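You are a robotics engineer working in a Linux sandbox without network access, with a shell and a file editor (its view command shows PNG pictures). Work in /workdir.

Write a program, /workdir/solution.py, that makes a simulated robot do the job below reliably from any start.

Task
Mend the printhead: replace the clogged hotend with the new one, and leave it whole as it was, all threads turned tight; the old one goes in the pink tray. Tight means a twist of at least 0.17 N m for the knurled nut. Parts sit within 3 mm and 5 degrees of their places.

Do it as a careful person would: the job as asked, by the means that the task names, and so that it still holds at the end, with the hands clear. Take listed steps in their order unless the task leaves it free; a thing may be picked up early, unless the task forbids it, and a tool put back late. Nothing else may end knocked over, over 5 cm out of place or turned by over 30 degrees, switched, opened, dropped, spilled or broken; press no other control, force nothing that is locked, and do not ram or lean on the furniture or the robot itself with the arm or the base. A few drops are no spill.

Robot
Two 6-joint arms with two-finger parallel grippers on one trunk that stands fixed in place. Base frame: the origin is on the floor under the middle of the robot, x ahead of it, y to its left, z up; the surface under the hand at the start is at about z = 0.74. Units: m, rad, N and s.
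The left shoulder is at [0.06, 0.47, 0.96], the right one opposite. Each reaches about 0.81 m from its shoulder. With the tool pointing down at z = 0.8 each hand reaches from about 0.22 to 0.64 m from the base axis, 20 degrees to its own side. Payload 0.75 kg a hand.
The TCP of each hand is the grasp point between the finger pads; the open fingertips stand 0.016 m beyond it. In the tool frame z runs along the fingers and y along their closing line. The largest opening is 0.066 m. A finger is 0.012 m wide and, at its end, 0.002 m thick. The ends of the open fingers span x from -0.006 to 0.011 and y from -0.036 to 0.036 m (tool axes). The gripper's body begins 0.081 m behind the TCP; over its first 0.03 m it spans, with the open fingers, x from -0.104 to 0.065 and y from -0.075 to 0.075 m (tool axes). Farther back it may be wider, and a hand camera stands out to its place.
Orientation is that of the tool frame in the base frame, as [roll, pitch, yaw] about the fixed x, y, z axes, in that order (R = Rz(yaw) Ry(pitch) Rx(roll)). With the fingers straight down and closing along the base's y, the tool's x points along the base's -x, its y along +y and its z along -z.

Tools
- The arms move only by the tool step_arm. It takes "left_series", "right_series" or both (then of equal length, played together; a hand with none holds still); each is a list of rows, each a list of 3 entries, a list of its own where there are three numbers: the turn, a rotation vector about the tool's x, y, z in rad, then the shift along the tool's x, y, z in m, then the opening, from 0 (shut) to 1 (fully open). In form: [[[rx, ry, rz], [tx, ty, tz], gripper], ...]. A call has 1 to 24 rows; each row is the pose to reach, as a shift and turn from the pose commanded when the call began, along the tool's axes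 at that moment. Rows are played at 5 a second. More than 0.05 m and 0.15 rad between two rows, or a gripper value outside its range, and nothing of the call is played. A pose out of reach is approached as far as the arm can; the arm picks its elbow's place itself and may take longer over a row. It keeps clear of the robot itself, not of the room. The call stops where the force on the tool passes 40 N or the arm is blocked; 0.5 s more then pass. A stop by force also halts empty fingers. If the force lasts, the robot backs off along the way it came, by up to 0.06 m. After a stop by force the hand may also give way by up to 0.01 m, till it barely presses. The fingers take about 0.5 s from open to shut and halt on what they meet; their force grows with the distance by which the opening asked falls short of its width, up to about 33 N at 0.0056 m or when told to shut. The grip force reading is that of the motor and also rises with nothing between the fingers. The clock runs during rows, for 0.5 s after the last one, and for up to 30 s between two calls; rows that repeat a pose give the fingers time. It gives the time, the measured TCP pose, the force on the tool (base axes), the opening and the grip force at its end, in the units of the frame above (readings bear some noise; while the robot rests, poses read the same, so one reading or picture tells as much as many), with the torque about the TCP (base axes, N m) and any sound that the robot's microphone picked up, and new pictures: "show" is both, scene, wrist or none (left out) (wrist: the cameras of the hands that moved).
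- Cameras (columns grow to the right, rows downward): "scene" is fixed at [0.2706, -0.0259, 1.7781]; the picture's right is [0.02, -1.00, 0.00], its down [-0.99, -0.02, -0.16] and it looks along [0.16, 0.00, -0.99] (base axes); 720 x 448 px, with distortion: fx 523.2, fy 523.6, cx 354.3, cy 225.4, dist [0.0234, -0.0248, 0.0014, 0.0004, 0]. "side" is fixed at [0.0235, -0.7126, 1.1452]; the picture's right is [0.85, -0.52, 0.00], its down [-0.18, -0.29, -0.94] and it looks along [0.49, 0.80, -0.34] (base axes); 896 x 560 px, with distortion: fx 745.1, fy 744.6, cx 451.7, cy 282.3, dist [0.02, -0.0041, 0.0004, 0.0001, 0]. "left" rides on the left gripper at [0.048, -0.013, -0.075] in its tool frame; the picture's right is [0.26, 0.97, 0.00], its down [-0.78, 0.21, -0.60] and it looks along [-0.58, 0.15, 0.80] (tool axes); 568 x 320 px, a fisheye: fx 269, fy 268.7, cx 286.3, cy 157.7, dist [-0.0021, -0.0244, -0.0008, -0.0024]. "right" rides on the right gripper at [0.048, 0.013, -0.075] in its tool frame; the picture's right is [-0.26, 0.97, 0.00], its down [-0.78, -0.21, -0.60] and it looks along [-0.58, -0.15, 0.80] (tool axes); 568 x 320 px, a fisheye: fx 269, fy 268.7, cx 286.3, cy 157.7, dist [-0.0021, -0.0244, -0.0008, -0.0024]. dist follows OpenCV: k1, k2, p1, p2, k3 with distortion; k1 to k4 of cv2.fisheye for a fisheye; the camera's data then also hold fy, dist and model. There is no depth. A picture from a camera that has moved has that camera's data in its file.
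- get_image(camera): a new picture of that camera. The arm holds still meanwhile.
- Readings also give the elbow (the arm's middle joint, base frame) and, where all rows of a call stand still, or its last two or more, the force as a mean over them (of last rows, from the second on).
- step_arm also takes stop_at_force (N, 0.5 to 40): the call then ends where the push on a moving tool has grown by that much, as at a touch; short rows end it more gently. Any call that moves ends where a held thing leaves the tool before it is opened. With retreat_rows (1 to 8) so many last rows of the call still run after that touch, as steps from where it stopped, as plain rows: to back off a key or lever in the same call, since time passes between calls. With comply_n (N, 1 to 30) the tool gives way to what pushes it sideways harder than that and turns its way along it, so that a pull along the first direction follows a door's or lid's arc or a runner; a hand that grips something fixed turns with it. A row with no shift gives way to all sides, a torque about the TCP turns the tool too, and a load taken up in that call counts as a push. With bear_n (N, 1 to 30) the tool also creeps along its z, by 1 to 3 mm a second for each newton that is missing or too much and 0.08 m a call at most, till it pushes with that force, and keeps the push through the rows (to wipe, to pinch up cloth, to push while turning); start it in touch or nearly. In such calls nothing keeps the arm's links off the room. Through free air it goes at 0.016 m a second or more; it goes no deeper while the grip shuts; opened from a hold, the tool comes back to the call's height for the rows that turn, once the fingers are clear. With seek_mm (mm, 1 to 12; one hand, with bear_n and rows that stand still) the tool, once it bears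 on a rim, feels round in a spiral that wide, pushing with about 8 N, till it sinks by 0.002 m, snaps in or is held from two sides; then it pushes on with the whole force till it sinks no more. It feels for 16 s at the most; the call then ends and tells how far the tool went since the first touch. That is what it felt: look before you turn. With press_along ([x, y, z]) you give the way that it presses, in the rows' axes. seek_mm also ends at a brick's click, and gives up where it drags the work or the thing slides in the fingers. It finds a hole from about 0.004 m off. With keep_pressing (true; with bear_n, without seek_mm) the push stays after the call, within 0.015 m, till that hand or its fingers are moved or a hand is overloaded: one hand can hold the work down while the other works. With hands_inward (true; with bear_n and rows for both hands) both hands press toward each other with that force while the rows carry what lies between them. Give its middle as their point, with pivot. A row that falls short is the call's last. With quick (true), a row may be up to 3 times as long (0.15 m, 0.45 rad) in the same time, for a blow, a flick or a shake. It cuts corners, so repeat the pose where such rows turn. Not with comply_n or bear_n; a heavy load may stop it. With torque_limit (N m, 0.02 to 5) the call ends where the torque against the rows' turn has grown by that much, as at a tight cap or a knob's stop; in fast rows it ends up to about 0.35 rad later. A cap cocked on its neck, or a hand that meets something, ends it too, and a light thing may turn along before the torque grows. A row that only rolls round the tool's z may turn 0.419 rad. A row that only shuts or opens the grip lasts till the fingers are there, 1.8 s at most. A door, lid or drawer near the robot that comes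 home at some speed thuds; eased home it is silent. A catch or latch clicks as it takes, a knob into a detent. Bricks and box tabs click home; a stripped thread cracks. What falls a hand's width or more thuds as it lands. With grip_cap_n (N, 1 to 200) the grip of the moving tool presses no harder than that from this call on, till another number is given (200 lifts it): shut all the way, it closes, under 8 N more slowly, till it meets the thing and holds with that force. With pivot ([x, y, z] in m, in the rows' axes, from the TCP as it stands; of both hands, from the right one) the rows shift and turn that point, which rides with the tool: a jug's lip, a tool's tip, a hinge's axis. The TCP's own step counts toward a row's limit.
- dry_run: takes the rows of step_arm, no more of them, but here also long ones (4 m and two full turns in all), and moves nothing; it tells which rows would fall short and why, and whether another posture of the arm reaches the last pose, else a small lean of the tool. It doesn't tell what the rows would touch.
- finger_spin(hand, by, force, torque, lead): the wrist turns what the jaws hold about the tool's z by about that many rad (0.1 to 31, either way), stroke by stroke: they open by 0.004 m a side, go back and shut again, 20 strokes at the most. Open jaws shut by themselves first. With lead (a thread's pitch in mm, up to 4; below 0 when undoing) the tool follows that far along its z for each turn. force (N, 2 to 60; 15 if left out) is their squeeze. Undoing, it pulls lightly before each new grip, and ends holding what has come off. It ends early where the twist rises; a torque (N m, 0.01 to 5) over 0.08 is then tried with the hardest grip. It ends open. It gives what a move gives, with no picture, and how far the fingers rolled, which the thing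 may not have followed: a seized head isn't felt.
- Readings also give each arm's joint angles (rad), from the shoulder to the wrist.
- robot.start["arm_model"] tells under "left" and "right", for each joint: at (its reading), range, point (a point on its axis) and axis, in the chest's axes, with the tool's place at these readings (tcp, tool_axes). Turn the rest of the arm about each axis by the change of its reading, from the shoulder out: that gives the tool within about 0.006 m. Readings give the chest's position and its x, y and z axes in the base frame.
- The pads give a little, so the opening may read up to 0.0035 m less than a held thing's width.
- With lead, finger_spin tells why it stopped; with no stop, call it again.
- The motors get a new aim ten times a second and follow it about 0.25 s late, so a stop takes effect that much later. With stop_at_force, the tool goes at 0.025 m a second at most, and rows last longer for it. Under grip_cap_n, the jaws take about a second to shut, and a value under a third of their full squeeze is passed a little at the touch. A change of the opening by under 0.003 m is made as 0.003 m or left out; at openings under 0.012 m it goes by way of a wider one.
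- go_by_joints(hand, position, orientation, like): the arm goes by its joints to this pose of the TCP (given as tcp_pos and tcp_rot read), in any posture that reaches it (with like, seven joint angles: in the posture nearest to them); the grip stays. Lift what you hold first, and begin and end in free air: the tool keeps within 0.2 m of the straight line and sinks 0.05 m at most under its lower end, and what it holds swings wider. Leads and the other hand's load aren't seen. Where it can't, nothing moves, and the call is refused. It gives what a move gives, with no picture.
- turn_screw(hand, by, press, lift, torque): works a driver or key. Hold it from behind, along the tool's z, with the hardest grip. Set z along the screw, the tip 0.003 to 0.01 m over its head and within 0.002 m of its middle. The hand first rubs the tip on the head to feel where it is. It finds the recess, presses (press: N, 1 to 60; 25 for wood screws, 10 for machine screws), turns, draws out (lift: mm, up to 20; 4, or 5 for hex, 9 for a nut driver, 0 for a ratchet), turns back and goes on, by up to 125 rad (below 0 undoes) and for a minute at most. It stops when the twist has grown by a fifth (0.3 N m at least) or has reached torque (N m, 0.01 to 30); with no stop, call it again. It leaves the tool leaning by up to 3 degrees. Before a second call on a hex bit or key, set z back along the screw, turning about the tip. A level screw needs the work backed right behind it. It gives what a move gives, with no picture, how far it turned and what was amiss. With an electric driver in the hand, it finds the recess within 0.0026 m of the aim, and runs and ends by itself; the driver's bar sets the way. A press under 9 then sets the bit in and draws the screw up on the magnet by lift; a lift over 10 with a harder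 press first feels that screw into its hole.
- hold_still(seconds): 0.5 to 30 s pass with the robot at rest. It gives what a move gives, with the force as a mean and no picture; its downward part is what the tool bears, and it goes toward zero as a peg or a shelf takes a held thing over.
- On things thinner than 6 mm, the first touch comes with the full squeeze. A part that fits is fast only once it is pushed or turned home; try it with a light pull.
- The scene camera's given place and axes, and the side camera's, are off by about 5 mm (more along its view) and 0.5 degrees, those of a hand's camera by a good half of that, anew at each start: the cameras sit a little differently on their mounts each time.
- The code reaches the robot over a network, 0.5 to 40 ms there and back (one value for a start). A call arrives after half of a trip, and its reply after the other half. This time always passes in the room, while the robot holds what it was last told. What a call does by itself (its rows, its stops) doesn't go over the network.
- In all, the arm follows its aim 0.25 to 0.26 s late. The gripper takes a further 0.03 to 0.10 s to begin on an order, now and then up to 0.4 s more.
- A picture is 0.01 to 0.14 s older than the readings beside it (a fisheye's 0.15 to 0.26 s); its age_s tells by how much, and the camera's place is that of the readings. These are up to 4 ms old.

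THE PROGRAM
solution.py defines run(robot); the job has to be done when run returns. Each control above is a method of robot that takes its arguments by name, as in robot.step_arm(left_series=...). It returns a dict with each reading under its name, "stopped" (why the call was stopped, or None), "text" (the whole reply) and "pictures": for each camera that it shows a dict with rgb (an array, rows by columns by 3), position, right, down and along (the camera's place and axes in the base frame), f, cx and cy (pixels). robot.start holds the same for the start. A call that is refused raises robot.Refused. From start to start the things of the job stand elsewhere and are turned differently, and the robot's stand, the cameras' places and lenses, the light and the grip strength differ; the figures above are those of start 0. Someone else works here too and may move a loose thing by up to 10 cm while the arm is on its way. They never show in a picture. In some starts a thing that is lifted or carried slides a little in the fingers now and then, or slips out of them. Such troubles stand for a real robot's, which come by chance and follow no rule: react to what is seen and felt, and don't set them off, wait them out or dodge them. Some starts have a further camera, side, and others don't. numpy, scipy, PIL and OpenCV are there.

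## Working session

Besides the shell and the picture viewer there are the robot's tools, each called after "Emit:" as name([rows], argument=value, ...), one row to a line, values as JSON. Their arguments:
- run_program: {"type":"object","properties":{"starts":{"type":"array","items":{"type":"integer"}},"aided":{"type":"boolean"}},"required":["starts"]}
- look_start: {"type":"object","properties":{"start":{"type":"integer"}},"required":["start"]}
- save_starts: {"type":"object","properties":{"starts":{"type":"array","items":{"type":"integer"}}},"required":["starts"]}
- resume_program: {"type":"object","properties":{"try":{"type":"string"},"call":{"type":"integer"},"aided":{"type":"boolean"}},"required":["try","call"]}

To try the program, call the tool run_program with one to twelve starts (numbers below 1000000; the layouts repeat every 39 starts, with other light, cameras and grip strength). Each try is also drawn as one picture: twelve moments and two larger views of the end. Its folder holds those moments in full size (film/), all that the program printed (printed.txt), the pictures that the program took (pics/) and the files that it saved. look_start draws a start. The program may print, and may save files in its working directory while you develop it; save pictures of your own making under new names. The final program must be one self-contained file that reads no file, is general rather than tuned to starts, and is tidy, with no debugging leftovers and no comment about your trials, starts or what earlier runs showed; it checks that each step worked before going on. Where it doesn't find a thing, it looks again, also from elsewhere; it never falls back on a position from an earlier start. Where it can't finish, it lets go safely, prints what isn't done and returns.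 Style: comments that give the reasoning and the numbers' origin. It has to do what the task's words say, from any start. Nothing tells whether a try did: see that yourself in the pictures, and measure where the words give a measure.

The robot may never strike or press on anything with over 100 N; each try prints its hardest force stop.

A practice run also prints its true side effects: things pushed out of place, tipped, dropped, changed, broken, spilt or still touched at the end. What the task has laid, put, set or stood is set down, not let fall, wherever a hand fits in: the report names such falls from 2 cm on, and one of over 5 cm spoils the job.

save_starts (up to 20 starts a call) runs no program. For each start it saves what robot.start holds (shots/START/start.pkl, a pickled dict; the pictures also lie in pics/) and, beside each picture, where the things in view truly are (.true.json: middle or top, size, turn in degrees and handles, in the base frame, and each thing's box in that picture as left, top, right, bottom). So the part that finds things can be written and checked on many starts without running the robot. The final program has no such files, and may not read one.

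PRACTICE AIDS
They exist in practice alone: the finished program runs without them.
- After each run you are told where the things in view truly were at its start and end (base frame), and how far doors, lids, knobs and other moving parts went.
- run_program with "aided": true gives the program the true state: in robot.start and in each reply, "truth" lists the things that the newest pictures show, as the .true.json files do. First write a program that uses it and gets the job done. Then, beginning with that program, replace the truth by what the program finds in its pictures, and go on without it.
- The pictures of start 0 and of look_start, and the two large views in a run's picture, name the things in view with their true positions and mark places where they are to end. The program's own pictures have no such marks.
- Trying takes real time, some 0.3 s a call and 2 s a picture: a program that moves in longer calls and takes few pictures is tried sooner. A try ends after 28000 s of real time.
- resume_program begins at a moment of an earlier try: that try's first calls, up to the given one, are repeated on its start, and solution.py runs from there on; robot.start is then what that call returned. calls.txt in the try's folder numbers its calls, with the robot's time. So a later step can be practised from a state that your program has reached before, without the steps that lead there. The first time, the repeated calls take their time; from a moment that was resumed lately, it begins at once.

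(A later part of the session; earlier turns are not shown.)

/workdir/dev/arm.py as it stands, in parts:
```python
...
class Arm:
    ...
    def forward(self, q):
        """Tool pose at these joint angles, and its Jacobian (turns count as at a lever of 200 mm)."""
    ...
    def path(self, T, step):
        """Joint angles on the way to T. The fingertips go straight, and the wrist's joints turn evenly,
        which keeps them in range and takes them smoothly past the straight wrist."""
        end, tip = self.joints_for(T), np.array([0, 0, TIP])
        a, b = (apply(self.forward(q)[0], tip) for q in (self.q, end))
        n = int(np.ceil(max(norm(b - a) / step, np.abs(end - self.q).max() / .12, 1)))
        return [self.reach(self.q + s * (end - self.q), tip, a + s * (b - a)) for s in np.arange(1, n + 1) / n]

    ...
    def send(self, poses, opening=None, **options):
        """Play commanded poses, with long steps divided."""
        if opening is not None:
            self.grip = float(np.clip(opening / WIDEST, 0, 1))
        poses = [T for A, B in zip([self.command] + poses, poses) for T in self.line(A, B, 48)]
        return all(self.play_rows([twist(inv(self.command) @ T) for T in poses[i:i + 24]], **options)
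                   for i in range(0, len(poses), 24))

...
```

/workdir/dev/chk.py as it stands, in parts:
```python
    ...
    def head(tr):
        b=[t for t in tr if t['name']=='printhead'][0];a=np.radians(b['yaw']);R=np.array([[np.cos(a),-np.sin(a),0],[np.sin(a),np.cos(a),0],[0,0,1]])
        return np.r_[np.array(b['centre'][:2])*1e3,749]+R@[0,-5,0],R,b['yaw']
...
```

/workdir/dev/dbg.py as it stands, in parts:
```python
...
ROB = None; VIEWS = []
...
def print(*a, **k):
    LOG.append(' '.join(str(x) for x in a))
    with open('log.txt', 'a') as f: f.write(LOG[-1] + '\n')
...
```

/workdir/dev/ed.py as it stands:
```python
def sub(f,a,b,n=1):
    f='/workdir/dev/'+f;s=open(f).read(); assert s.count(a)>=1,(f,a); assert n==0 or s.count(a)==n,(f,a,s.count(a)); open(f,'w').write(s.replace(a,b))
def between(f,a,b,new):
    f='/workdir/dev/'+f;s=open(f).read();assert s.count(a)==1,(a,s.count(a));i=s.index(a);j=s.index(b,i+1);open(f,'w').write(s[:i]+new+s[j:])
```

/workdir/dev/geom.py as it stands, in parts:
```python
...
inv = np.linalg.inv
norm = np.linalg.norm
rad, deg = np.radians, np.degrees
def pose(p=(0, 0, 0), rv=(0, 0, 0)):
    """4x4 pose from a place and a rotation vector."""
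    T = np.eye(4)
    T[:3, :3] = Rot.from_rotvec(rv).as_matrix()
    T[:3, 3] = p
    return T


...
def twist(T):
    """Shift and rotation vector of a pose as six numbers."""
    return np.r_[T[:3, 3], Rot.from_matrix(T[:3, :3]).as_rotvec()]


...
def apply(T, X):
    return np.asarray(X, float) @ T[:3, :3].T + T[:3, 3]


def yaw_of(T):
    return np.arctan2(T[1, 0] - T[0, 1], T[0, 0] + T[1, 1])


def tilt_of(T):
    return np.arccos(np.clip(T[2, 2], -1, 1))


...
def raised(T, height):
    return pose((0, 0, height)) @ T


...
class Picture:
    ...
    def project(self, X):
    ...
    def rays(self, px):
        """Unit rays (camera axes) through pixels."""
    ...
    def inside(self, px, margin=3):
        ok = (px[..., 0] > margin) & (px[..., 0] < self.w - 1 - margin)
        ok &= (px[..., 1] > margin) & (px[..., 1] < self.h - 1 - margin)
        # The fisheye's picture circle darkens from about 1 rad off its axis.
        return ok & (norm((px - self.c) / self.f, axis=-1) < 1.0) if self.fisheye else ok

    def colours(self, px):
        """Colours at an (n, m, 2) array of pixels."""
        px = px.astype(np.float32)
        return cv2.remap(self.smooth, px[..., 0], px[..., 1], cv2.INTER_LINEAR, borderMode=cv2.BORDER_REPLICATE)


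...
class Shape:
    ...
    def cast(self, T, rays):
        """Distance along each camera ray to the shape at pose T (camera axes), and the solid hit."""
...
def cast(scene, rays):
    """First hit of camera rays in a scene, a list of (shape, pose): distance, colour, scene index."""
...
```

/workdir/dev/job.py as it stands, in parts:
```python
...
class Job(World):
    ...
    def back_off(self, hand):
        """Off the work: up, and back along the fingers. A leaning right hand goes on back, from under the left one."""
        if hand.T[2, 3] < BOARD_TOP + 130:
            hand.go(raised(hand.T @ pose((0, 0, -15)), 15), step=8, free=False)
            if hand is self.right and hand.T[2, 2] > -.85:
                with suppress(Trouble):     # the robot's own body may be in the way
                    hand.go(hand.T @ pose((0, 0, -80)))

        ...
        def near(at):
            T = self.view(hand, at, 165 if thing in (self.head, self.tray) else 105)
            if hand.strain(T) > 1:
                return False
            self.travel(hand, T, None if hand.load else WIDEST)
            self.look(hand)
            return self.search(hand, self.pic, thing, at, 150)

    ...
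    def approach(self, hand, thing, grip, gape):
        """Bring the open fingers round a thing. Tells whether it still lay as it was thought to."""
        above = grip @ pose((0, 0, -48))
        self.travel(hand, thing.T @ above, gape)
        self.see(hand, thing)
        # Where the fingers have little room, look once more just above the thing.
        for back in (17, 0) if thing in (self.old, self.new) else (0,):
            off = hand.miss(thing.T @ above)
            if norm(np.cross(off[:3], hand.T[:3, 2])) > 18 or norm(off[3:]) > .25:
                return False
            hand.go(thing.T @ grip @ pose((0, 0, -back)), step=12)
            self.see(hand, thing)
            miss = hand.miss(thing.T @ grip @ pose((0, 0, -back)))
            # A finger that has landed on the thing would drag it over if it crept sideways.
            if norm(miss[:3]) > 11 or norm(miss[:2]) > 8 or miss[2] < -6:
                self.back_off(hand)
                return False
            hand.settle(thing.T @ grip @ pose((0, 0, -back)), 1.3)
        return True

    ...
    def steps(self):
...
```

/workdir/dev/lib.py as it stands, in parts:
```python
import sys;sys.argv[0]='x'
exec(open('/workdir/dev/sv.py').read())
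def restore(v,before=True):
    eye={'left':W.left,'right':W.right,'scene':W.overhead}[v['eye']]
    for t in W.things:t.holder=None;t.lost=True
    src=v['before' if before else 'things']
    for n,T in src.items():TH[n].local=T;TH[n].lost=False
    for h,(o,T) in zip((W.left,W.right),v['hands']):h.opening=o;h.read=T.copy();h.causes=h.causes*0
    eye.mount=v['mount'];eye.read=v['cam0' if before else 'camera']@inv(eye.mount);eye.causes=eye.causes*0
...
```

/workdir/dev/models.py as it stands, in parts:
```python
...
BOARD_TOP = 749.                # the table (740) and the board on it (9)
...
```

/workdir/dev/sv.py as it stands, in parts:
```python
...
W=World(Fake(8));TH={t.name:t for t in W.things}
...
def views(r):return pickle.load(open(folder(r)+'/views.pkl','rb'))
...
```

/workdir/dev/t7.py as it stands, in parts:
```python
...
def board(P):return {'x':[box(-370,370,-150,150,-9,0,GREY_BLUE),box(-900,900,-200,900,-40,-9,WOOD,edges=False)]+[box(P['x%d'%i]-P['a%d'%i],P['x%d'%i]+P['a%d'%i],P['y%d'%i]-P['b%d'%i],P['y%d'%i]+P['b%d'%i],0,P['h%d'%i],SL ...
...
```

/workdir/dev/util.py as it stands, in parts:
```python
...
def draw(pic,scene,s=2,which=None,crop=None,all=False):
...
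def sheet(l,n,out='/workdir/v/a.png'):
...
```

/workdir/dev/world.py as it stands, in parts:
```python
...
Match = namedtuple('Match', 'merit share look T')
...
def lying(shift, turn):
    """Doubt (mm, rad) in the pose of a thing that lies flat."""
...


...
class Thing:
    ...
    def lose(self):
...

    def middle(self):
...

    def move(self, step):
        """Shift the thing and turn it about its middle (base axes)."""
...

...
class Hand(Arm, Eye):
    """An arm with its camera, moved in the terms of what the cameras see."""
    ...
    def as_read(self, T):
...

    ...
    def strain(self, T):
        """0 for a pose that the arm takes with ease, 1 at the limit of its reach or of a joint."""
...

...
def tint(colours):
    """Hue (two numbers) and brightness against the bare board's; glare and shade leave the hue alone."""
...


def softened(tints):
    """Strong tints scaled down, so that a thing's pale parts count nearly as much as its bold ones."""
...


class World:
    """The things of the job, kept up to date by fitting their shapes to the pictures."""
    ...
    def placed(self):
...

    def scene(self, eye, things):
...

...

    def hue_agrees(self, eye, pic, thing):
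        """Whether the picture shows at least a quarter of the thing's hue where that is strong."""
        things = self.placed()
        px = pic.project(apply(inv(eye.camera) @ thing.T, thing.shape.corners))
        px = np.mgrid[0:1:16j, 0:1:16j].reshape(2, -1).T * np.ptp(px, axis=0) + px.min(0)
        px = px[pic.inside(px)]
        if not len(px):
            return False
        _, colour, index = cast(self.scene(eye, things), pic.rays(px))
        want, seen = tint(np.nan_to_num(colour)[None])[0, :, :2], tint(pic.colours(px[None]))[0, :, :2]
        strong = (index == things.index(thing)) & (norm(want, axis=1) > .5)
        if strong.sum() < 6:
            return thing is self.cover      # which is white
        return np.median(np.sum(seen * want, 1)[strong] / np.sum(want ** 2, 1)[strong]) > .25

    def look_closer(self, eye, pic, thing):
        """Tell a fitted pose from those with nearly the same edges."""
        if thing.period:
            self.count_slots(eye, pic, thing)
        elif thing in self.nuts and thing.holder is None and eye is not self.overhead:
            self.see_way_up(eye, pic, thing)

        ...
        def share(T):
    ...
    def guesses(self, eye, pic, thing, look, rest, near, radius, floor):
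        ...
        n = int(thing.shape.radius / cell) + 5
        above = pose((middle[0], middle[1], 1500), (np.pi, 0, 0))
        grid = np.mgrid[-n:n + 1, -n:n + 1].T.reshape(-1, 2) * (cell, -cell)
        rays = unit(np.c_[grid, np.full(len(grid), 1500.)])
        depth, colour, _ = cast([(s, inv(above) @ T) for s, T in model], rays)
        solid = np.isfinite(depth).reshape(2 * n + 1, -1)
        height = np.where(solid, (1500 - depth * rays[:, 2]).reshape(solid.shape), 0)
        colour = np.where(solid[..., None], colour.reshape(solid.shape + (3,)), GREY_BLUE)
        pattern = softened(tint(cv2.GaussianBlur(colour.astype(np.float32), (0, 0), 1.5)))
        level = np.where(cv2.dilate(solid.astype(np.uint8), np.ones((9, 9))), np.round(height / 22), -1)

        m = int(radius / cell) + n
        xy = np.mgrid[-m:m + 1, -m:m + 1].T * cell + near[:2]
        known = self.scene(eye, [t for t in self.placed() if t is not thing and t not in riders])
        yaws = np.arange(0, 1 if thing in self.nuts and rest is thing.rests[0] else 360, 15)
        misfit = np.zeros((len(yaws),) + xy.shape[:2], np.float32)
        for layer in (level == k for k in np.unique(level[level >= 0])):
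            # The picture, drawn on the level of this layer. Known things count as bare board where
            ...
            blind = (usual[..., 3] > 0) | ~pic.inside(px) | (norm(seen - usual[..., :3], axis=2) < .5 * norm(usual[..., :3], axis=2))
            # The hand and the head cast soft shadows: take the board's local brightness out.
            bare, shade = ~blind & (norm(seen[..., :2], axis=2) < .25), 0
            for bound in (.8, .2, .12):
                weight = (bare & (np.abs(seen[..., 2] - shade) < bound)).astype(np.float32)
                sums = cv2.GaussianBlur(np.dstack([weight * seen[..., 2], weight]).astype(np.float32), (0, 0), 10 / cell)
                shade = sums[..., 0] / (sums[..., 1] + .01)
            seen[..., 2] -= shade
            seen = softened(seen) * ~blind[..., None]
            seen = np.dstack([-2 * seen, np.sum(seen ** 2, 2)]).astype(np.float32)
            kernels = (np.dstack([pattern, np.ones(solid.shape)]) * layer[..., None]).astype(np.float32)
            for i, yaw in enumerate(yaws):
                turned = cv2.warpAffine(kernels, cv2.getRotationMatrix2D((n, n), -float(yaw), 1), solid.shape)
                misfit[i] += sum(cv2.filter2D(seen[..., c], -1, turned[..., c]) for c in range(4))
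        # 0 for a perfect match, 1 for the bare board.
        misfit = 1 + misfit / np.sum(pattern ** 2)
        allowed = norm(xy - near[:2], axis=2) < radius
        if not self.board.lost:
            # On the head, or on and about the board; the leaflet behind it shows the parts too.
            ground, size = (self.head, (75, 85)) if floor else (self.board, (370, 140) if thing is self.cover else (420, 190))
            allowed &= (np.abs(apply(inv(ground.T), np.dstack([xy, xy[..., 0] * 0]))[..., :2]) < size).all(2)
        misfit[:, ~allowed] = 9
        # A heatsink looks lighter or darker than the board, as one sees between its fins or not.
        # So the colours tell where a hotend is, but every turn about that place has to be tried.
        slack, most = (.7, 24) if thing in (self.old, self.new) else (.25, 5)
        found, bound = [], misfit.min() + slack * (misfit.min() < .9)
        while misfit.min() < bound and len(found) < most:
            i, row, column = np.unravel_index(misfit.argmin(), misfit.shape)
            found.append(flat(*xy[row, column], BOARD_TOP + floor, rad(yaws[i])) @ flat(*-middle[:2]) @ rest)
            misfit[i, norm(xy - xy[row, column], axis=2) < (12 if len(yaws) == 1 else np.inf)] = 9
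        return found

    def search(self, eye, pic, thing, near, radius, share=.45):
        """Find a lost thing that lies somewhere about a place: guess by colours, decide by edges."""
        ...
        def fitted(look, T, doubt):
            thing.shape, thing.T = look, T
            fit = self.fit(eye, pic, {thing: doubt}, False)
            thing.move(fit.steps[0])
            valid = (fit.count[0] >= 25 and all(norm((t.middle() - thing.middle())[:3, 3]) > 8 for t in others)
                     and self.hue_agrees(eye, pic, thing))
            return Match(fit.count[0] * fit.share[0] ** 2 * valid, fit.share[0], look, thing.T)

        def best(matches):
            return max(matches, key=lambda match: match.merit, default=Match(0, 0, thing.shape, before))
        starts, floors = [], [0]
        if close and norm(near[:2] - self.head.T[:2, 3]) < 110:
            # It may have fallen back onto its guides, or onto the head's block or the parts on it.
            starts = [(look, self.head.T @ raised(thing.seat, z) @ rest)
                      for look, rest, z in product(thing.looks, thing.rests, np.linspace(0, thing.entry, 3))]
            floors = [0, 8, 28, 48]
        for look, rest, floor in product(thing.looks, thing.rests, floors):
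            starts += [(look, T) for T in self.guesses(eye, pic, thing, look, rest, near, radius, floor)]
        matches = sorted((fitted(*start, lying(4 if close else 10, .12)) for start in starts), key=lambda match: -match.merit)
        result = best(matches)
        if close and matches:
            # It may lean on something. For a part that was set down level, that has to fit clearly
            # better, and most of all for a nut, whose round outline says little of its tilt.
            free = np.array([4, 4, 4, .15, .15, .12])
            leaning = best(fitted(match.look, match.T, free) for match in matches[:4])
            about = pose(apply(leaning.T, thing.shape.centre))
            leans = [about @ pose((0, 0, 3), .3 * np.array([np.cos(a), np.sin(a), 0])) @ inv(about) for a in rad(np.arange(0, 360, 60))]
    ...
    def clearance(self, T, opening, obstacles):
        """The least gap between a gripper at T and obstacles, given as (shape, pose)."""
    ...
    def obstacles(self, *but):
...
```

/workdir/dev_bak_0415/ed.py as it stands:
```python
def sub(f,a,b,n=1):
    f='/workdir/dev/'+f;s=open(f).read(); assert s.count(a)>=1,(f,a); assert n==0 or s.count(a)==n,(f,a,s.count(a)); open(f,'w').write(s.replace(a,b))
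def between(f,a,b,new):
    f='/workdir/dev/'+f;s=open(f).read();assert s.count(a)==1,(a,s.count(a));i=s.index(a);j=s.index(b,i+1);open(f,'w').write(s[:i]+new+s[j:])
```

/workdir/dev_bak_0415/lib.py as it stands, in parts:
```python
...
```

```bash
cd /workdir; cat > /tmp/e.py <<'E'
exec(open('/workdir/dev/ed.py').read())
between('world.py',"    def hue_agrees","    def look_closer",'''    def hue_agrees(self, eye, pic, thing):
        """Whether the picture shows at least a quarter of the thing's hue where that is strong."""
        things = self.placed()
        px = pic.project(apply(inv(eye.camera) @ thing.T, thing.shape.corners))
        px = np.mgrid[0:1:16j, 0:1:16j].reshape(2, -1).T * np.ptp(px, axis=0) + px.min(0)
        px = px[pic.inside(px)]
        if not len(px):
            return False
        _, colour, index = cast(self.scene(eye, things), pic.rays(px))
        want, seen = tint(np.nan_to_num(colour)[None])[0, :, :2], tint(pic.colours(px[None]))[0, :, :2]
        telling = (index == things.index(thing)) & ((norm(want, axis=1) > .5) | (thing is self.cover))
        if telling.sum() < 6:
            return False
        want, seen = want[telling], seen[telling]
        if thing is self.cover:
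            # It has no strong hue, but its white lies 0.21 from the board's grey.
            return np.median(norm(seen - want, axis=1)) < .18
        return np.median(np.sum(seen * want, 1) / np.sum(want ** 2, 1)) > .25

''')
sub('world.py',"        misfit[:, ~allowed] = 9\n","        misfit[:, ~allowed] = 9\n        note('misfit', misfit.min(), xy[np.unravel_index(misfit.argmin(), misfit.shape)[1:]] - near[:2])\n")
E
python3 /tmp/e.py; cat > /tmp/z.py <<'E'
exec(open('/workdir/dev/lib.py').read())
note=lambda *a:print('  ',*a)
for r,n in [((38,463),808),((38,463),822),((38,465),50)]:
    v=min(views(r),key=lambda v:abs(v['n']-n));eye,pic=restore(v,False);th=W.cover;c=np.array([t for t in v['truth'] if t['name']=='head cover'][0]['centre'])*1e3
    th.lose();print(n,W.search(eye,pic,th,c,150))
E
python3 /tmp/z.py
```

```text
   misfit 0.8665228282918302 [  4.56 -93.45]
   misfit 0.8859718175631754 [-72.94  91.17]
   misfit 0.8169811529433585 [-6.84 59.26]
808 False
   misfit 0.9109823044829006 [  6.84 -91.17]
   misfit 0.8875746612946827 [-68.38  93.45]
   misfit 0.8059915551075587 [ 4.56 20.51]
822 False
   misfit 0.7179116464114633 [  77.5  -104.85]
   misfit 0.9991176818878192 [-136.76   18.23]
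   misfit 0.9345837197645411 [  22.79 -102.57]
   misfit 0.8294391509639065 [ 22.79 -79.78]
   misfit 0.7823508266141327 [  77.5  -118.52]
   misfit 0.998126683494753 [-134.48   18.23]
   misfit 0.9686175635725316 [  22.79 -125.36]
   misfit 0.7524455455172404 [ 22.79 -79.78]
   misfit 0.8397338740178393 [22.79  0.  ]
   misfit 0.8633041310117985 [ 25.07 -36.47]
   misfit 0.9997916004651091 [-139.04   18.23]
   misfit 0.9985764605184421 [-139.04   18.23]
50 False
```

```bash
cd /workdir; cat > /tmp/e.py <<'E'
exec(open('/workdir/dev/ed.py').read())
sub('world.py',"""        pattern = softened(tint(cv2.GaussianBlur(colour.astype(np.float32), (0, 0), 1.5)))
""","""        # The cover's faces range from bright to shaded, so it is told by its faint hue.
        stress = np.array((2, 2, .3) if thing is self.cover else 1)
        pattern = softened(stress * tint(cv2.GaussianBlur(colour.astype(np.float32), (0, 0), 1.5)))
""")
sub('world.py',"seen = softened(seen) * ~blind[..., None]","seen = softened(stress * seen) * ~blind[..., None]")
E
python3 /tmp/e.py; python3 /tmp/z.py;  dev/par t11.py "[((38,463),n,'cover') for n in (808,810,818,822,824)]+[((38,465),n,'cover') for n in (50,52,54,65,435)]"; dev/par t8.py "[(37,s) for s in (392,443,444,446,450,451,452,453)]" cover 2>&1 | grep -v lean
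```

```text
   misfit 0.36497370348437286 [-9.12 15.96]
   misfit 0.44429859195892174 [ 0.   20.51]
   misfit 0.32448086428443434 [ 6.84 20.51]
   found cover 0.7113702623906706 0 [-125.61   91.39   21.2     0.05   -2.2    -2.2 ]
808 True
   misfit 0.29520271257251096 [-4.56 20.51]
   misfit 0.30215353129732503 [-2.28 20.51]
   misfit 0.2801722627873532 [ 6.84 22.79]
   found cover 0.7760778859527121 0 [-124.03   90.92   21.2     0.05   -2.2    -2.2 ]
822 True
   misfit 0.4106515904713106 [-9.12 -6.84]
   misfit 0.42303658567517666 [-13.68  -6.84]
   misfit 0.6145976727126843 [-27.35  -4.56]
   misfit 0.6418758389077266 [ 22.79 -77.5 ]
   misfit 0.42088744578377335 [-2.28 -9.12]
   misfit 0.4777416923408768 [-6.84 -6.84]
   misfit 0.7505124500770839 [ 25.07 -68.38]
   misfit 0.6254192686495188 [ 25.07 -59.26]
   misfit 0.4223276123577189 [ 0.   -4.56]
   misfit 0.4611144853996869 [ 2.28 13.68]
   misfit 0.4569878484828247 [-15.96 -13.68]
   misfit 0.5947081954108178 [-18.23 -15.96]
   found cover 0.7848537005163512 0 [-62.22  55.85  66.2    0.44   2.75   0.11]
50 True
(38, 463) 808 left cover False off [0. 0. 3.] tilt 0/90 None 4s
(38, 463) 818 left cover False off [0. 0. 3.] tilt 0/90 None 4s
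(38, 463) 824 left cover False off [-267.  -59.    7.] tilt 2/90 None 4s
(38, 465) 52 scene cover True off [ -2.  -2. -21.] tilt 0/160 0.82/443 8s
(38, 465) 65 left cover True off [ 10. -43.  -3.] tilt 93/160 0.88/265 16s
(38, 463) 810 scene cover True off [ 3. 25.  0.] tilt 90/90 0.73/603 8s
(38, 463) 822 left cover True off [ 2. 20.  0.] tilt 90/90 0.78/560 4s
(38, 465) 50 left cover True off [-3. -6. -1.] tilt 161/160 0.80/527 17s
(38, 465) 54 left cover True off [-5. -9.  2.] tilt 160/160 0.71/395 17s
(38, 465) 435 left cover True off [-1. -1. -3.] tilt 177/180 0.86/329 14s
bad 0 of 6
(37, 392) 396 cover 0.88 True [  16.    4.   60. -162.    2.   -3.] 5.0s
bad 1 of 5
```

```bash
cd /workdir; cat > /tmp/z.py <<'E'
exec(open('/workdir/dev/lib.py').read())
note=lambda *a:print('  ',*a) if a[0]!='misfit' else None
_f=World.fit
def fit(s,eye,pic,d,camera=True):
    f=_f(s,eye,pic,d,camera);th=W.cover;T=th.T;th.move(f.steps[0])
    if f.count[0]*f.share[0]**2>40:print('     ',twist(inv(W.board.T)@th.middle())[:3].round(),'tilt %.0f yaw %.0f'%(deg(tilt_of(th.T)),deg(yaw_of(inv(W.board.T)@th.T))),'%.2f/%d'%(f.share[0],f.count[0]),W.hue_agrees(eye,pic,th))
    th.T=T;return f
World.fit=fit;ims=[]
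for r,n,d in [((38,463),808,(20,-20,0)),((37,392),396,(0,0,0))]:
    v=min(views(r),key=lambda v:abs(v['n']-n));eye,pic=restore(v,False);th=W.cover;c=np.array([t for t in v['truth'] if t['name']=='head cover'][0]['centre'])*1e3
    print(twist(inv(W.board.T)@th.middle())[:3].round());th.lose();print(n,W.search(eye,pic,th,c+d,150));ims.append(draw(pic,W.scene(eye,W.placed()),1.3,[] if th.lost else [W.placed().index(th)]))
sheet(ims,2)
E
python3 /tmp/z.py
```

```text
[ 145. -411. -696.]
      [-95. 116.  21.] tilt 90 yaw -178 0.43/313 True
      [-92. 119.  19.] tilt 89 yaw -179 0.42/264 True
      [-130.  119.   26.] tilt 170 yaw -14 0.42/276 True
      [-130.  119.   26.] tilt 170 yaw 166 0.42/276 True
      [-124.   82.   20.] tilt 116 yaw -176 0.44/267 False
      [-131.  118.   27.] tilt 169 yaw 14 0.41/267 True
      [-128.  120.   32.] tilt 150 yaw 22 0.47/276 True
      [-128.  122.   30.] tilt 148 yaw 25 0.52/310 True
808 False
[-138.  -80.   24.]
      [-165.  -99.   24.] tilt 176 yaw 77 0.51/307 True
      [-158.  -81.   29.] tilt 165 yaw -124 0.45/266 True
      [-158.  -81.   29.] tilt 165 yaw 56 0.45/266 True
      [-160.  -67.   28.] tilt 173 yaw 138 0.41/254 True
      [-165. -100.   24.] tilt 176 yaw 91 0.53/317 True
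      [-151.  -90.   33.] tilt 147 yaw -86 0.54/326 True
   found cover 0.5397350993377483 0 [-164.    -90.01   52.76   -1.82    1.94   -0.54]
396 True
```

View /workdir/v/a.png

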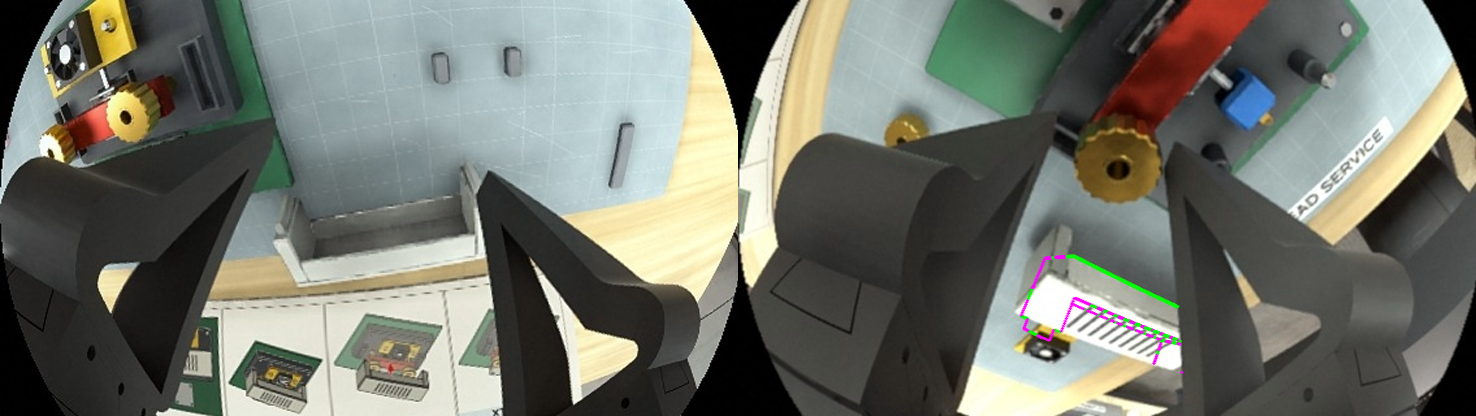

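```bash
cd /workdir; cat > /tmp/e.py <<'E'
exec(open('/workdir/dev/ed.py').read())
sub('world.py',"        note('misfit', misfit.min(), xy[np.unravel_index(misfit.argmin(), misfit.shape)[1:]] - near[:2])\n","")
sub('world.py',"""        slack, most = (.7, 24) if thing in (self.old, self.new) else (.25, 5)
""","""        # For the others, it is the places about the best one.
        slack, most, apart = (.7, 24, np.inf) if thing in (self.old, self.new) else (.25, 16 if thing is self.cover else 5, 14)
""")
sub('world.py',"< (12 if len(yaws) == 1 else np.inf)] = 9","< apart] = 9")
sub('world.py',"""            return Match(fit.count[0] * fit.share[0] ** 2 * valid, fit.share[0], look, thing.T)
""","""            # That it has turned over takes more evidence.
            found = fit.share[0] * (1 if tilt_of(thing.T) < rad(40) else .85)
            return Match(fit.count[0] * found ** 2 * valid, found, look, thing.T)
""")
sub('world.py',"""        starts, floors = [], [0]
""","""        starts, floors = [(thing.shape, before)] * (close and before[2, 3] < BOARD_TOP + 48 and abs(before[2, 2]) < .1), [0]
""") if 0 else None
sub('world.py',"lying(4 if close else 10, .12)","lying(max(4, thing.shape.radius / 9) if close else 10, .12)")
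E
python3 /tmp/e.py; dev/par t11.py "[((38,463),n,'cover') for n in (808,810,818,822,824,845,885)]+[((38,465),n,'cover') for n in (50,52,54,65,435,571,818)]"; dev/par t8.py "[(37,s) for s in (392,443,444,446,450,451,452,453)]" 2>&1 | grep -v lean
```

```text
(38, 463) 808 left cover True off [ 3. 21.  0.] tilt 90/90 0.71/490 7s
(38, 463) 818 left cover False off [0. 0. 3.] tilt 0/90 None 6s
(38, 463) 824 left cover False off [-267.  -59.    7.] tilt 2/90 None 8s
(38, 463) 885 left cover True off [ 2. 20.  0.] tilt 90/90 0.76/544 7s
(38, 465) 52 scene cover True off [ -2.  -2. -21.] tilt 0/160 0.82/443 12s
(38, 465) 65 left cover True off [ 21. -42.   4.] tilt 90/160 0.76/180 32s
(38, 465) 571 left cover True off [-3. -9.  2.] tilt 169/180 0.62/172 8s
(38, 463) 810 scene cover True off [ 3. 24.  0.] tilt 90/90 0.74/609 11s
(38, 463) 822 left cover True off [ 2. 20.  0.] tilt 90/90 0.78/560 7s
(38, 463) 845 left cover True off [ 2. 20.  0.] tilt 90/90 0.75/536 7s
(38, 465) 50 left cover True off [-3. -6. -1.] tilt 161/160 0.80/527 35s
(38, 465) 54 left cover False off [  0.   0. -21.] tilt 0/160 None 35s
(38, 465) 435 left cover True off [  3. -13.  -3.] tilt 178/180 0.82/284 28s
(38, 465) 818 left cover True off [-3. -5. -1.] tilt 179/180 0.88/311 6s
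Still running in the background as job /tmp/bash_jobs.1000/c16ad450c5bd (pid 11117).
```

```bash
tail -n +15 /tmp/bash_jobs.1000/c16ad450c5bd/stdout
```

```text
(37, 443) 225 new hotend 0.97 True [-1. -0. -3. -6.  2.  1.] 13.9s
(37, 450) 167 new hotend 1.00 True [-2. -0.  1.  0. 17.  0.] 20.7s
(37, 450) 337 new hotend 0.84 True [-5. -0.  5. -0. 89. -1.] 14.7s
bad 3 of 51
(37, 392) 396 cover 0.88 True [  16.    5.   59. -163.    2.   -3.] 10.1s
(37, 453) 306 left nut 1.00 True [11.  7.  6. 28.  0.  0.] 10.9s
bad 2 of 51
```

```bash
cd /workdir; cat > /tmp/e.py <<'E'
exec(open('/workdir/dev/ed.py').read())
sub('job.py',"""                self.back_off(hand)
                return False
""","""                self.back_off(hand)
                thing.lost = thing.holder is None
                return False
""")
E
python3 /tmp/e.py; cat > dev/x_tumble.py <<'E'
RNG=None;DROPS=None
_follow=Hand.follow
def follow(s,path,opening=None,free=True,**k):
    global RNG,DROPS
    if RNG is None:
        RNG=np.random.default_rng(zlib.crc32(ROB.start['pictures']['scene']['rgb'].tobytes())+SEED)
        DROPS=[str(n) for n in RNG.choice(KINDS,NDROP,replace=False)];print('DROPS',DROPS)
    t=s.load
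    if t is not None and t.holder is s and free and t.name in DROPS and norm((s.forward(path[-1])[0]-s.read)[:2,3])>60:
        DROPS.remove(t.name);_follow(s,path[:max(1,int(len(path)*RNG.uniform(.6,1)))],None,False)
        for _ in range(60):
            a=RNG.choice((-1,1))*rad(RNG.uniform(*TURN));T=raised(s.T,10)@pose(rv=(a,0,0) if t.name in('cover','fan duct','clamp bar','clogged hotend') else (0,a,0))
            if s.strain(T)<.8 and JOB.clearance(T,s.opening+20,JOB.obstacles(t))>3:
                _follow(s,s.path(s.as_read(T),30),None,False);break
        print('DROP',ROB.n,t.name,twist(inv(JOB.head.T)@t.T)[:3],'tilt %.0f'%deg(tilt_of(t.T)));s.send([s.command]*2,min(66,s.opening+20));s.send([s.command],0);return False
    return _follow(s,path,opening,free,**k)
Hand.follow=follow
_find=Job.find
def find(s,hand,thing):
    try:_find(s,hand,thing)
    finally:
        n={'cover':'head cover'}.get(thing.name,'knurled nut' if 'nut' in thing.name else thing.name)
        c=[t for t in ROB.truth or [] if t['name']==n]
        if c:
            t=min(c,key=lambda t:norm(np.array(t['centre'])*1e3-thing.middle()[:3,3]));print('   FIND',ROB.n,thing.name,'tilt %.0f true %d'%(deg(tilt_of(thing.T)),t['tilt']),'off',thing.middle()[:3,3]-np.array(t['centre'])*1e3,'at',apply(inv(s.head.T),thing.middle()[:3,3]).round())
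Job.find=find
KINDS=['cover','fan duct','left nut','right nut','clamp bar','clogged hotend'];NDROP=6;SEED=0;TURN=(45,85);LAST=7
E
dev/build "$(cat dev/x_tumble.py)"; dev/par ksim.py "range(39)" | cut -c1-170 | grep -v "|  | $" ; dev/build "$(cat dev/x_tumble.py)"
```

```text
DROPS ['fan duct', 'cover', 'clamp bar', 'clogged hotend', 'right nut', 'left nut']
0 calls 297 16s |  | 2 right hits printhead -4 ; 4 left hits left nut -4 ; 4 left hits printhead -1 ; 7 load hits tray -2 ; 12 left hits right nut -1
2 calls 268 15s |  | 2 right hits printhead -4 ; 7 load hits tray -2
4 calls 270 14s |  | 2 right hits printhead -4 ; 7 load hits tray -2
6 calls 264 15s |  | 2 right hits printhead -4 ; 7 load hits tray -2
8 calls 266 15s |  | 2 right hits printhead -4 ; 7 load hits tray -2
10 calls 266 14s |  | 2 right hits printhead -4 ; 7 load hits tray -2
12 calls 266 14s |  | 2 right hits printhead -4 ; 7 load hits tray -2
14 calls 265 12s |  | 2 right hits printhead -4 ; 7 load hits tray -2
16 calls 268 11s | stance (-30, 52, -45) 1.3 | 2 right hits printhead -4 ; 7 load hits tray -2
18 calls 267 14s |  | 2 right hits printhead -4 ; 7 load hits tray -2
20 calls 290 16s |  | 2 right hits printhead -4 ; 4 left hits left nut -4 ; 7 load hits tray -2 ; 12 left hits right nut -1
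22 calls 269 15s |  | 2 right hits printhead -4 ; 7 load hits tray -2
24 calls 269 13s | stance (-30, 52, -45) 1.3 | 2 right hits printhead -4 ; 7 load hits tray -2
26 calls 266 17s |  | 2 right hits printhead -4 ; 7 load hits tray -2
28 calls 266 15s |  | 2 right hits printhead -4 ; 7 load hits tray -2
30 calls 283 16s |  | 2 right hits printhead -4 ; 4 left hits left nut -2 ; 4 left hits printhead -1 ; 7 load hits tray -2 ; 12 left hits right nut -0
32 calls 268 16s |  | 2 right hits printhead -4 ; 7 load hits tray -2
34 calls 266 15s |  | 2 right hits printhead -4 ; 7 load hits tray -2
36 calls 282 15s |  | 2 right hits printhead -4 ; 4 left hits left nut -4 ; 7 load hits tray -2
38 calls 266 14s |  | 2 right hits printhead -4 ; 7 load hits tray -2
DROPS ['clamp bar', 'right nut', 'cover', 'clogged hotend', 'left nut', 'fan duct']
1 calls 269 11s | stance (-60, 60, 0) 1.4 ; meeting 69.5 [ 93. -97.   0.   0.   0. -44.] | 2 right hits printhead -4 ; 7 load hits tray -2
3 calls 266 15s |  | 2 right hits printhead -4 ; 7 load hits tray -2
5 calls 267 14s |  | 2 right hits printhead -4 ; 7 load hits tray -2
7 calls 268 15s |  | 2 right hits printhead -4 ; 7 load hits tray -2
9 calls 263 14s |  | 2 right hits printhead -4 ; 7 load hits tray -2
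11 calls 266 15s |  | 2 right hits printhead -4 ; 7 load hits tray -2
13 calls 266 13s |  | 2 right hits printhead -4 ; 7 load hits tray -2
15 calls 266 14s |  | 2 right hits printhead -4 ; 7 load hits tray -2
17 calls 267 13s |  | 2 right hits printhead -4 ; 7 load hits tray -2
19 calls 285 15s |  | 2 right hits printhead -4 ; 4 left hits left nut -3 ; 4 left hits printhead -1 ; 7 load hits tray -2 ; 12 left hits right nut -4
21 calls 283 15s |  | 2 right hits printhead -4 ; 4 left hits left nut -4 ; 7 load hits tray -2 ; 12 left hits right nut -2
23 calls 267 14s |  | 2 right hits printhead -4 ; 7 load hits tray -2
25 calls 283 17s |  | 2 right hits printhead -4 ; 4 left hits left nut -3 ; 7 load hits tray -2 ; 12 left hits right nut -3
27 calls 267 17s |  | 2 right hits printhead -4 ; 7 load hits tray -2
29 calls 265 16s |  | 2 right hits printhead -4 ; 7 load hits tray -2
31 calls 281 15s |  | 2 right hits printhead -4 ; 4 left hits left nut -4 ; 7 load hits tray -2 ; 12 left hits right nut -5
33 calls 267 15s |  | 2 right hits printhead -4 ; 7 load hits tray -2
35 calls 268 14s |  | 2 right hits printhead -4 ; 7 load hits tray -2
37 calls 271 11s | stance (-30, 52, -45) 1.5 | 2 right limit1 4 ; 2 right hits printhead -4 ; 7 load hits tray -2
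```

```bash
cd /workdir; ls; ls dev; wc -l dev/*.py solution.py; cat dev/x_tumble.py; cat dev/x_stress.py
```

```text
__pycache__
crop.py
dev
dev_bak_0415
pics
runs
shots
solution.py
start0
v
arm.py
brief
build
chk.py
dbg.py
ed.py
geom.py
job.py
ksim.py
ksim2.py
lib.py
models.py
old
par
st.py
sv.py
t10.py
t11.py
t2.py
t3.py
t5.py
t6.py
t7.py
t8.py
t9.py
tn.py
tq.py
track.py
tw.py
util.py
world.py
x_stress.py
x_tumble.py
   198 dev/arm.py
    33 dev/chk.py
    95 dev/dbg.py
     4 dev/ed.py
   222 dev/geom.py
   846 dev/job.py
    57 dev/ksim.py
    73 dev/ksim2.py
    17 dev/lib.py
   124 dev/models.py
    10 dev/st.py
    20 dev/sv.py
    26 dev/t10.py
    15 dev/t11.py
     9 dev/t2.py
    26 dev/t3.py
     3 dev/t5.py
    27 dev/t6.py
    31 dev/t7.py
    26 dev/t8.py
    12 dev/t9.py
    14 dev/tn.py
     8 dev/tq.py
   101 dev/track.py
     8 dev/tw.py
    60 dev/util.py
   617 dev/world.py
    34 dev/x_stress.py
    27 dev/x_tumble.py
  2230 solution.py
  4973 total
RNG=None;DROPS=None
_follow=Hand.follow
def follow(s,path,opening=None,free=True,**k):
    global RNG,DROPS
    if RNG is None:
        RNG=np.random.default_rng(zlib.crc32(ROB.start['pictures']['scene']['rgb'].tobytes())+SEED)
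        DROPS=[str(n) for n in RNG.choice(KINDS,NDROP,replace=False)];print('DROPS',DROPS)
    t=s.load
    if t is not None and t.holder is s and free and t.name in DROPS and norm((s.forward(path[-1])[0]-s.read)[:2,3])>60:
        DROPS.remove(t.name);_follow(s,path[:max(1,int(len(path)*RNG.uniform(.6,1)))],None,False)
        for _ in range(60):
            a=RNG.choice((-1,1))*rad(RNG.uniform(*TURN));T=raised(s.T,10)@pose(rv=(a,0,0) if t.name in('cover','fan duct','clamp bar','clogged hotend') else (0,a,0))
            if s.strain(T)<.8 and JOB.clearance(T,s.opening+20,JOB.obstacles(t))>3:
                _follow(s,s.path(s.as_read(T),30),None,False);break
        print('DROP',ROB.n,t.name,twist(inv(JOB.head.T)@t.T)[:3],'tilt %.0f'%deg(tilt_of(t.T)));s.send([s.command]*2,min(66,s.opening+20));s.send([s.command],0);return False
    return _follow(s,path,opening,free,**k)
Hand.follow=follow
_find=Job.find
def find(s,hand,thing):
    try:_find(s,hand,thing)
    finally:
        n={'cover':'head cover'}.get(thing.name,'knurled nut' if 'nut' in thing.name else thing.name)
        c=[t for t in ROB.truth or [] if t['name']==n]
        if c:
            t=min(c,key=lambda t:norm(np.array(t['centre'])*1e3-thing.middle()[:3,3]));print('   FIND',ROB.n,thing.name,'tilt %.0f true %d'%(deg(tilt_of(thing.T)),t['tilt']),'off',thing.middle()[:3,3]-np.array(t['centre'])*1e3,'at',apply(inv(s.head.T),thing.middle()[:3,3]).round())
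Job.find=find
KINDS=['cover','fan duct','left nut','right nut','clamp bar','clogged hotend'];NDROP=6;SEED=0;TURN=(45,85);LAST=7
RNG=None;DROPS=None
def undo(job,tag):
    hand=job.left;hand.press(10);o=[]
    for i in range(16):
        hand.roll(-rad(1.5));o.append((deg(hand.q[5]),hand.lead()[5]*10,hand.torque))
    o=np.array(o);print('UNDO',tag,'lag',' '.join('%.2f'%x for x in o[:,1]),'rd',' '.join('%.2f'%x for x in o[:,2]))
_loosen=Job.loosen
def loosen(s):
    undo(s,'first');s.left.roll(rad(2))
    if s.left.q[5]>0:_loosen(s)
Job.loosen=loosen
_screw=Job.screw_on;DONE=set()
def screw_on(s,nut):
    _screw(s,nut)
    if nut not in DONE:
        DONE.add(nut);s.reach_for(s.left,nut);s.regrip(nut,-1,False);undo(s,'mine');s.left.press(0);s.left.release(nut.gape);s.left.go(raised(s.left.T,20),step=12);_screw(s,nut)
Job.screw_on=screw_on
_follow=Hand.follow
def follow(s,path,opening=None,free=True,**k):
    global RNG,DROPS
    if RNG is None:
        RNG=np.random.default_rng(zlib.crc32(ROB.start['pictures']['scene']['rgb'].tobytes())+SEED)
        DROPS=[(n,RNG.integers(0,2 if n!='new hotend' else 1)) for n in RNG.choice(KINDS,NDROP,replace=False)];print('DROPS',DROPS)
    t=s.load
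    if t is not None and t.holder is s and free and norm((s.forward(path[-1])[0]-s.read)[:2,3])>60:
        for i,(n,skip) in enumerate(DROPS):
            if n==t.name:
                DROPS[i]=(n,skip-1)
                if skip==0:
                    m=RNG.integers(1,len(path)+1);_follow(s,path[:m],None,False)
                    print('DROP',ROB.n,t.name,twist(inv(JOB.head.T)@t.T)[:3]);s.send([s.command],s.opening+8);s.send([s.command],0);return False
    return _follow(s,path,opening,free,**k)
Hand.follow=follow
KINDS=['cover','fan duct','left nut','right nut','clamp bar','clogged hotend','new hotend'];NDROP=2;SEED=0
```

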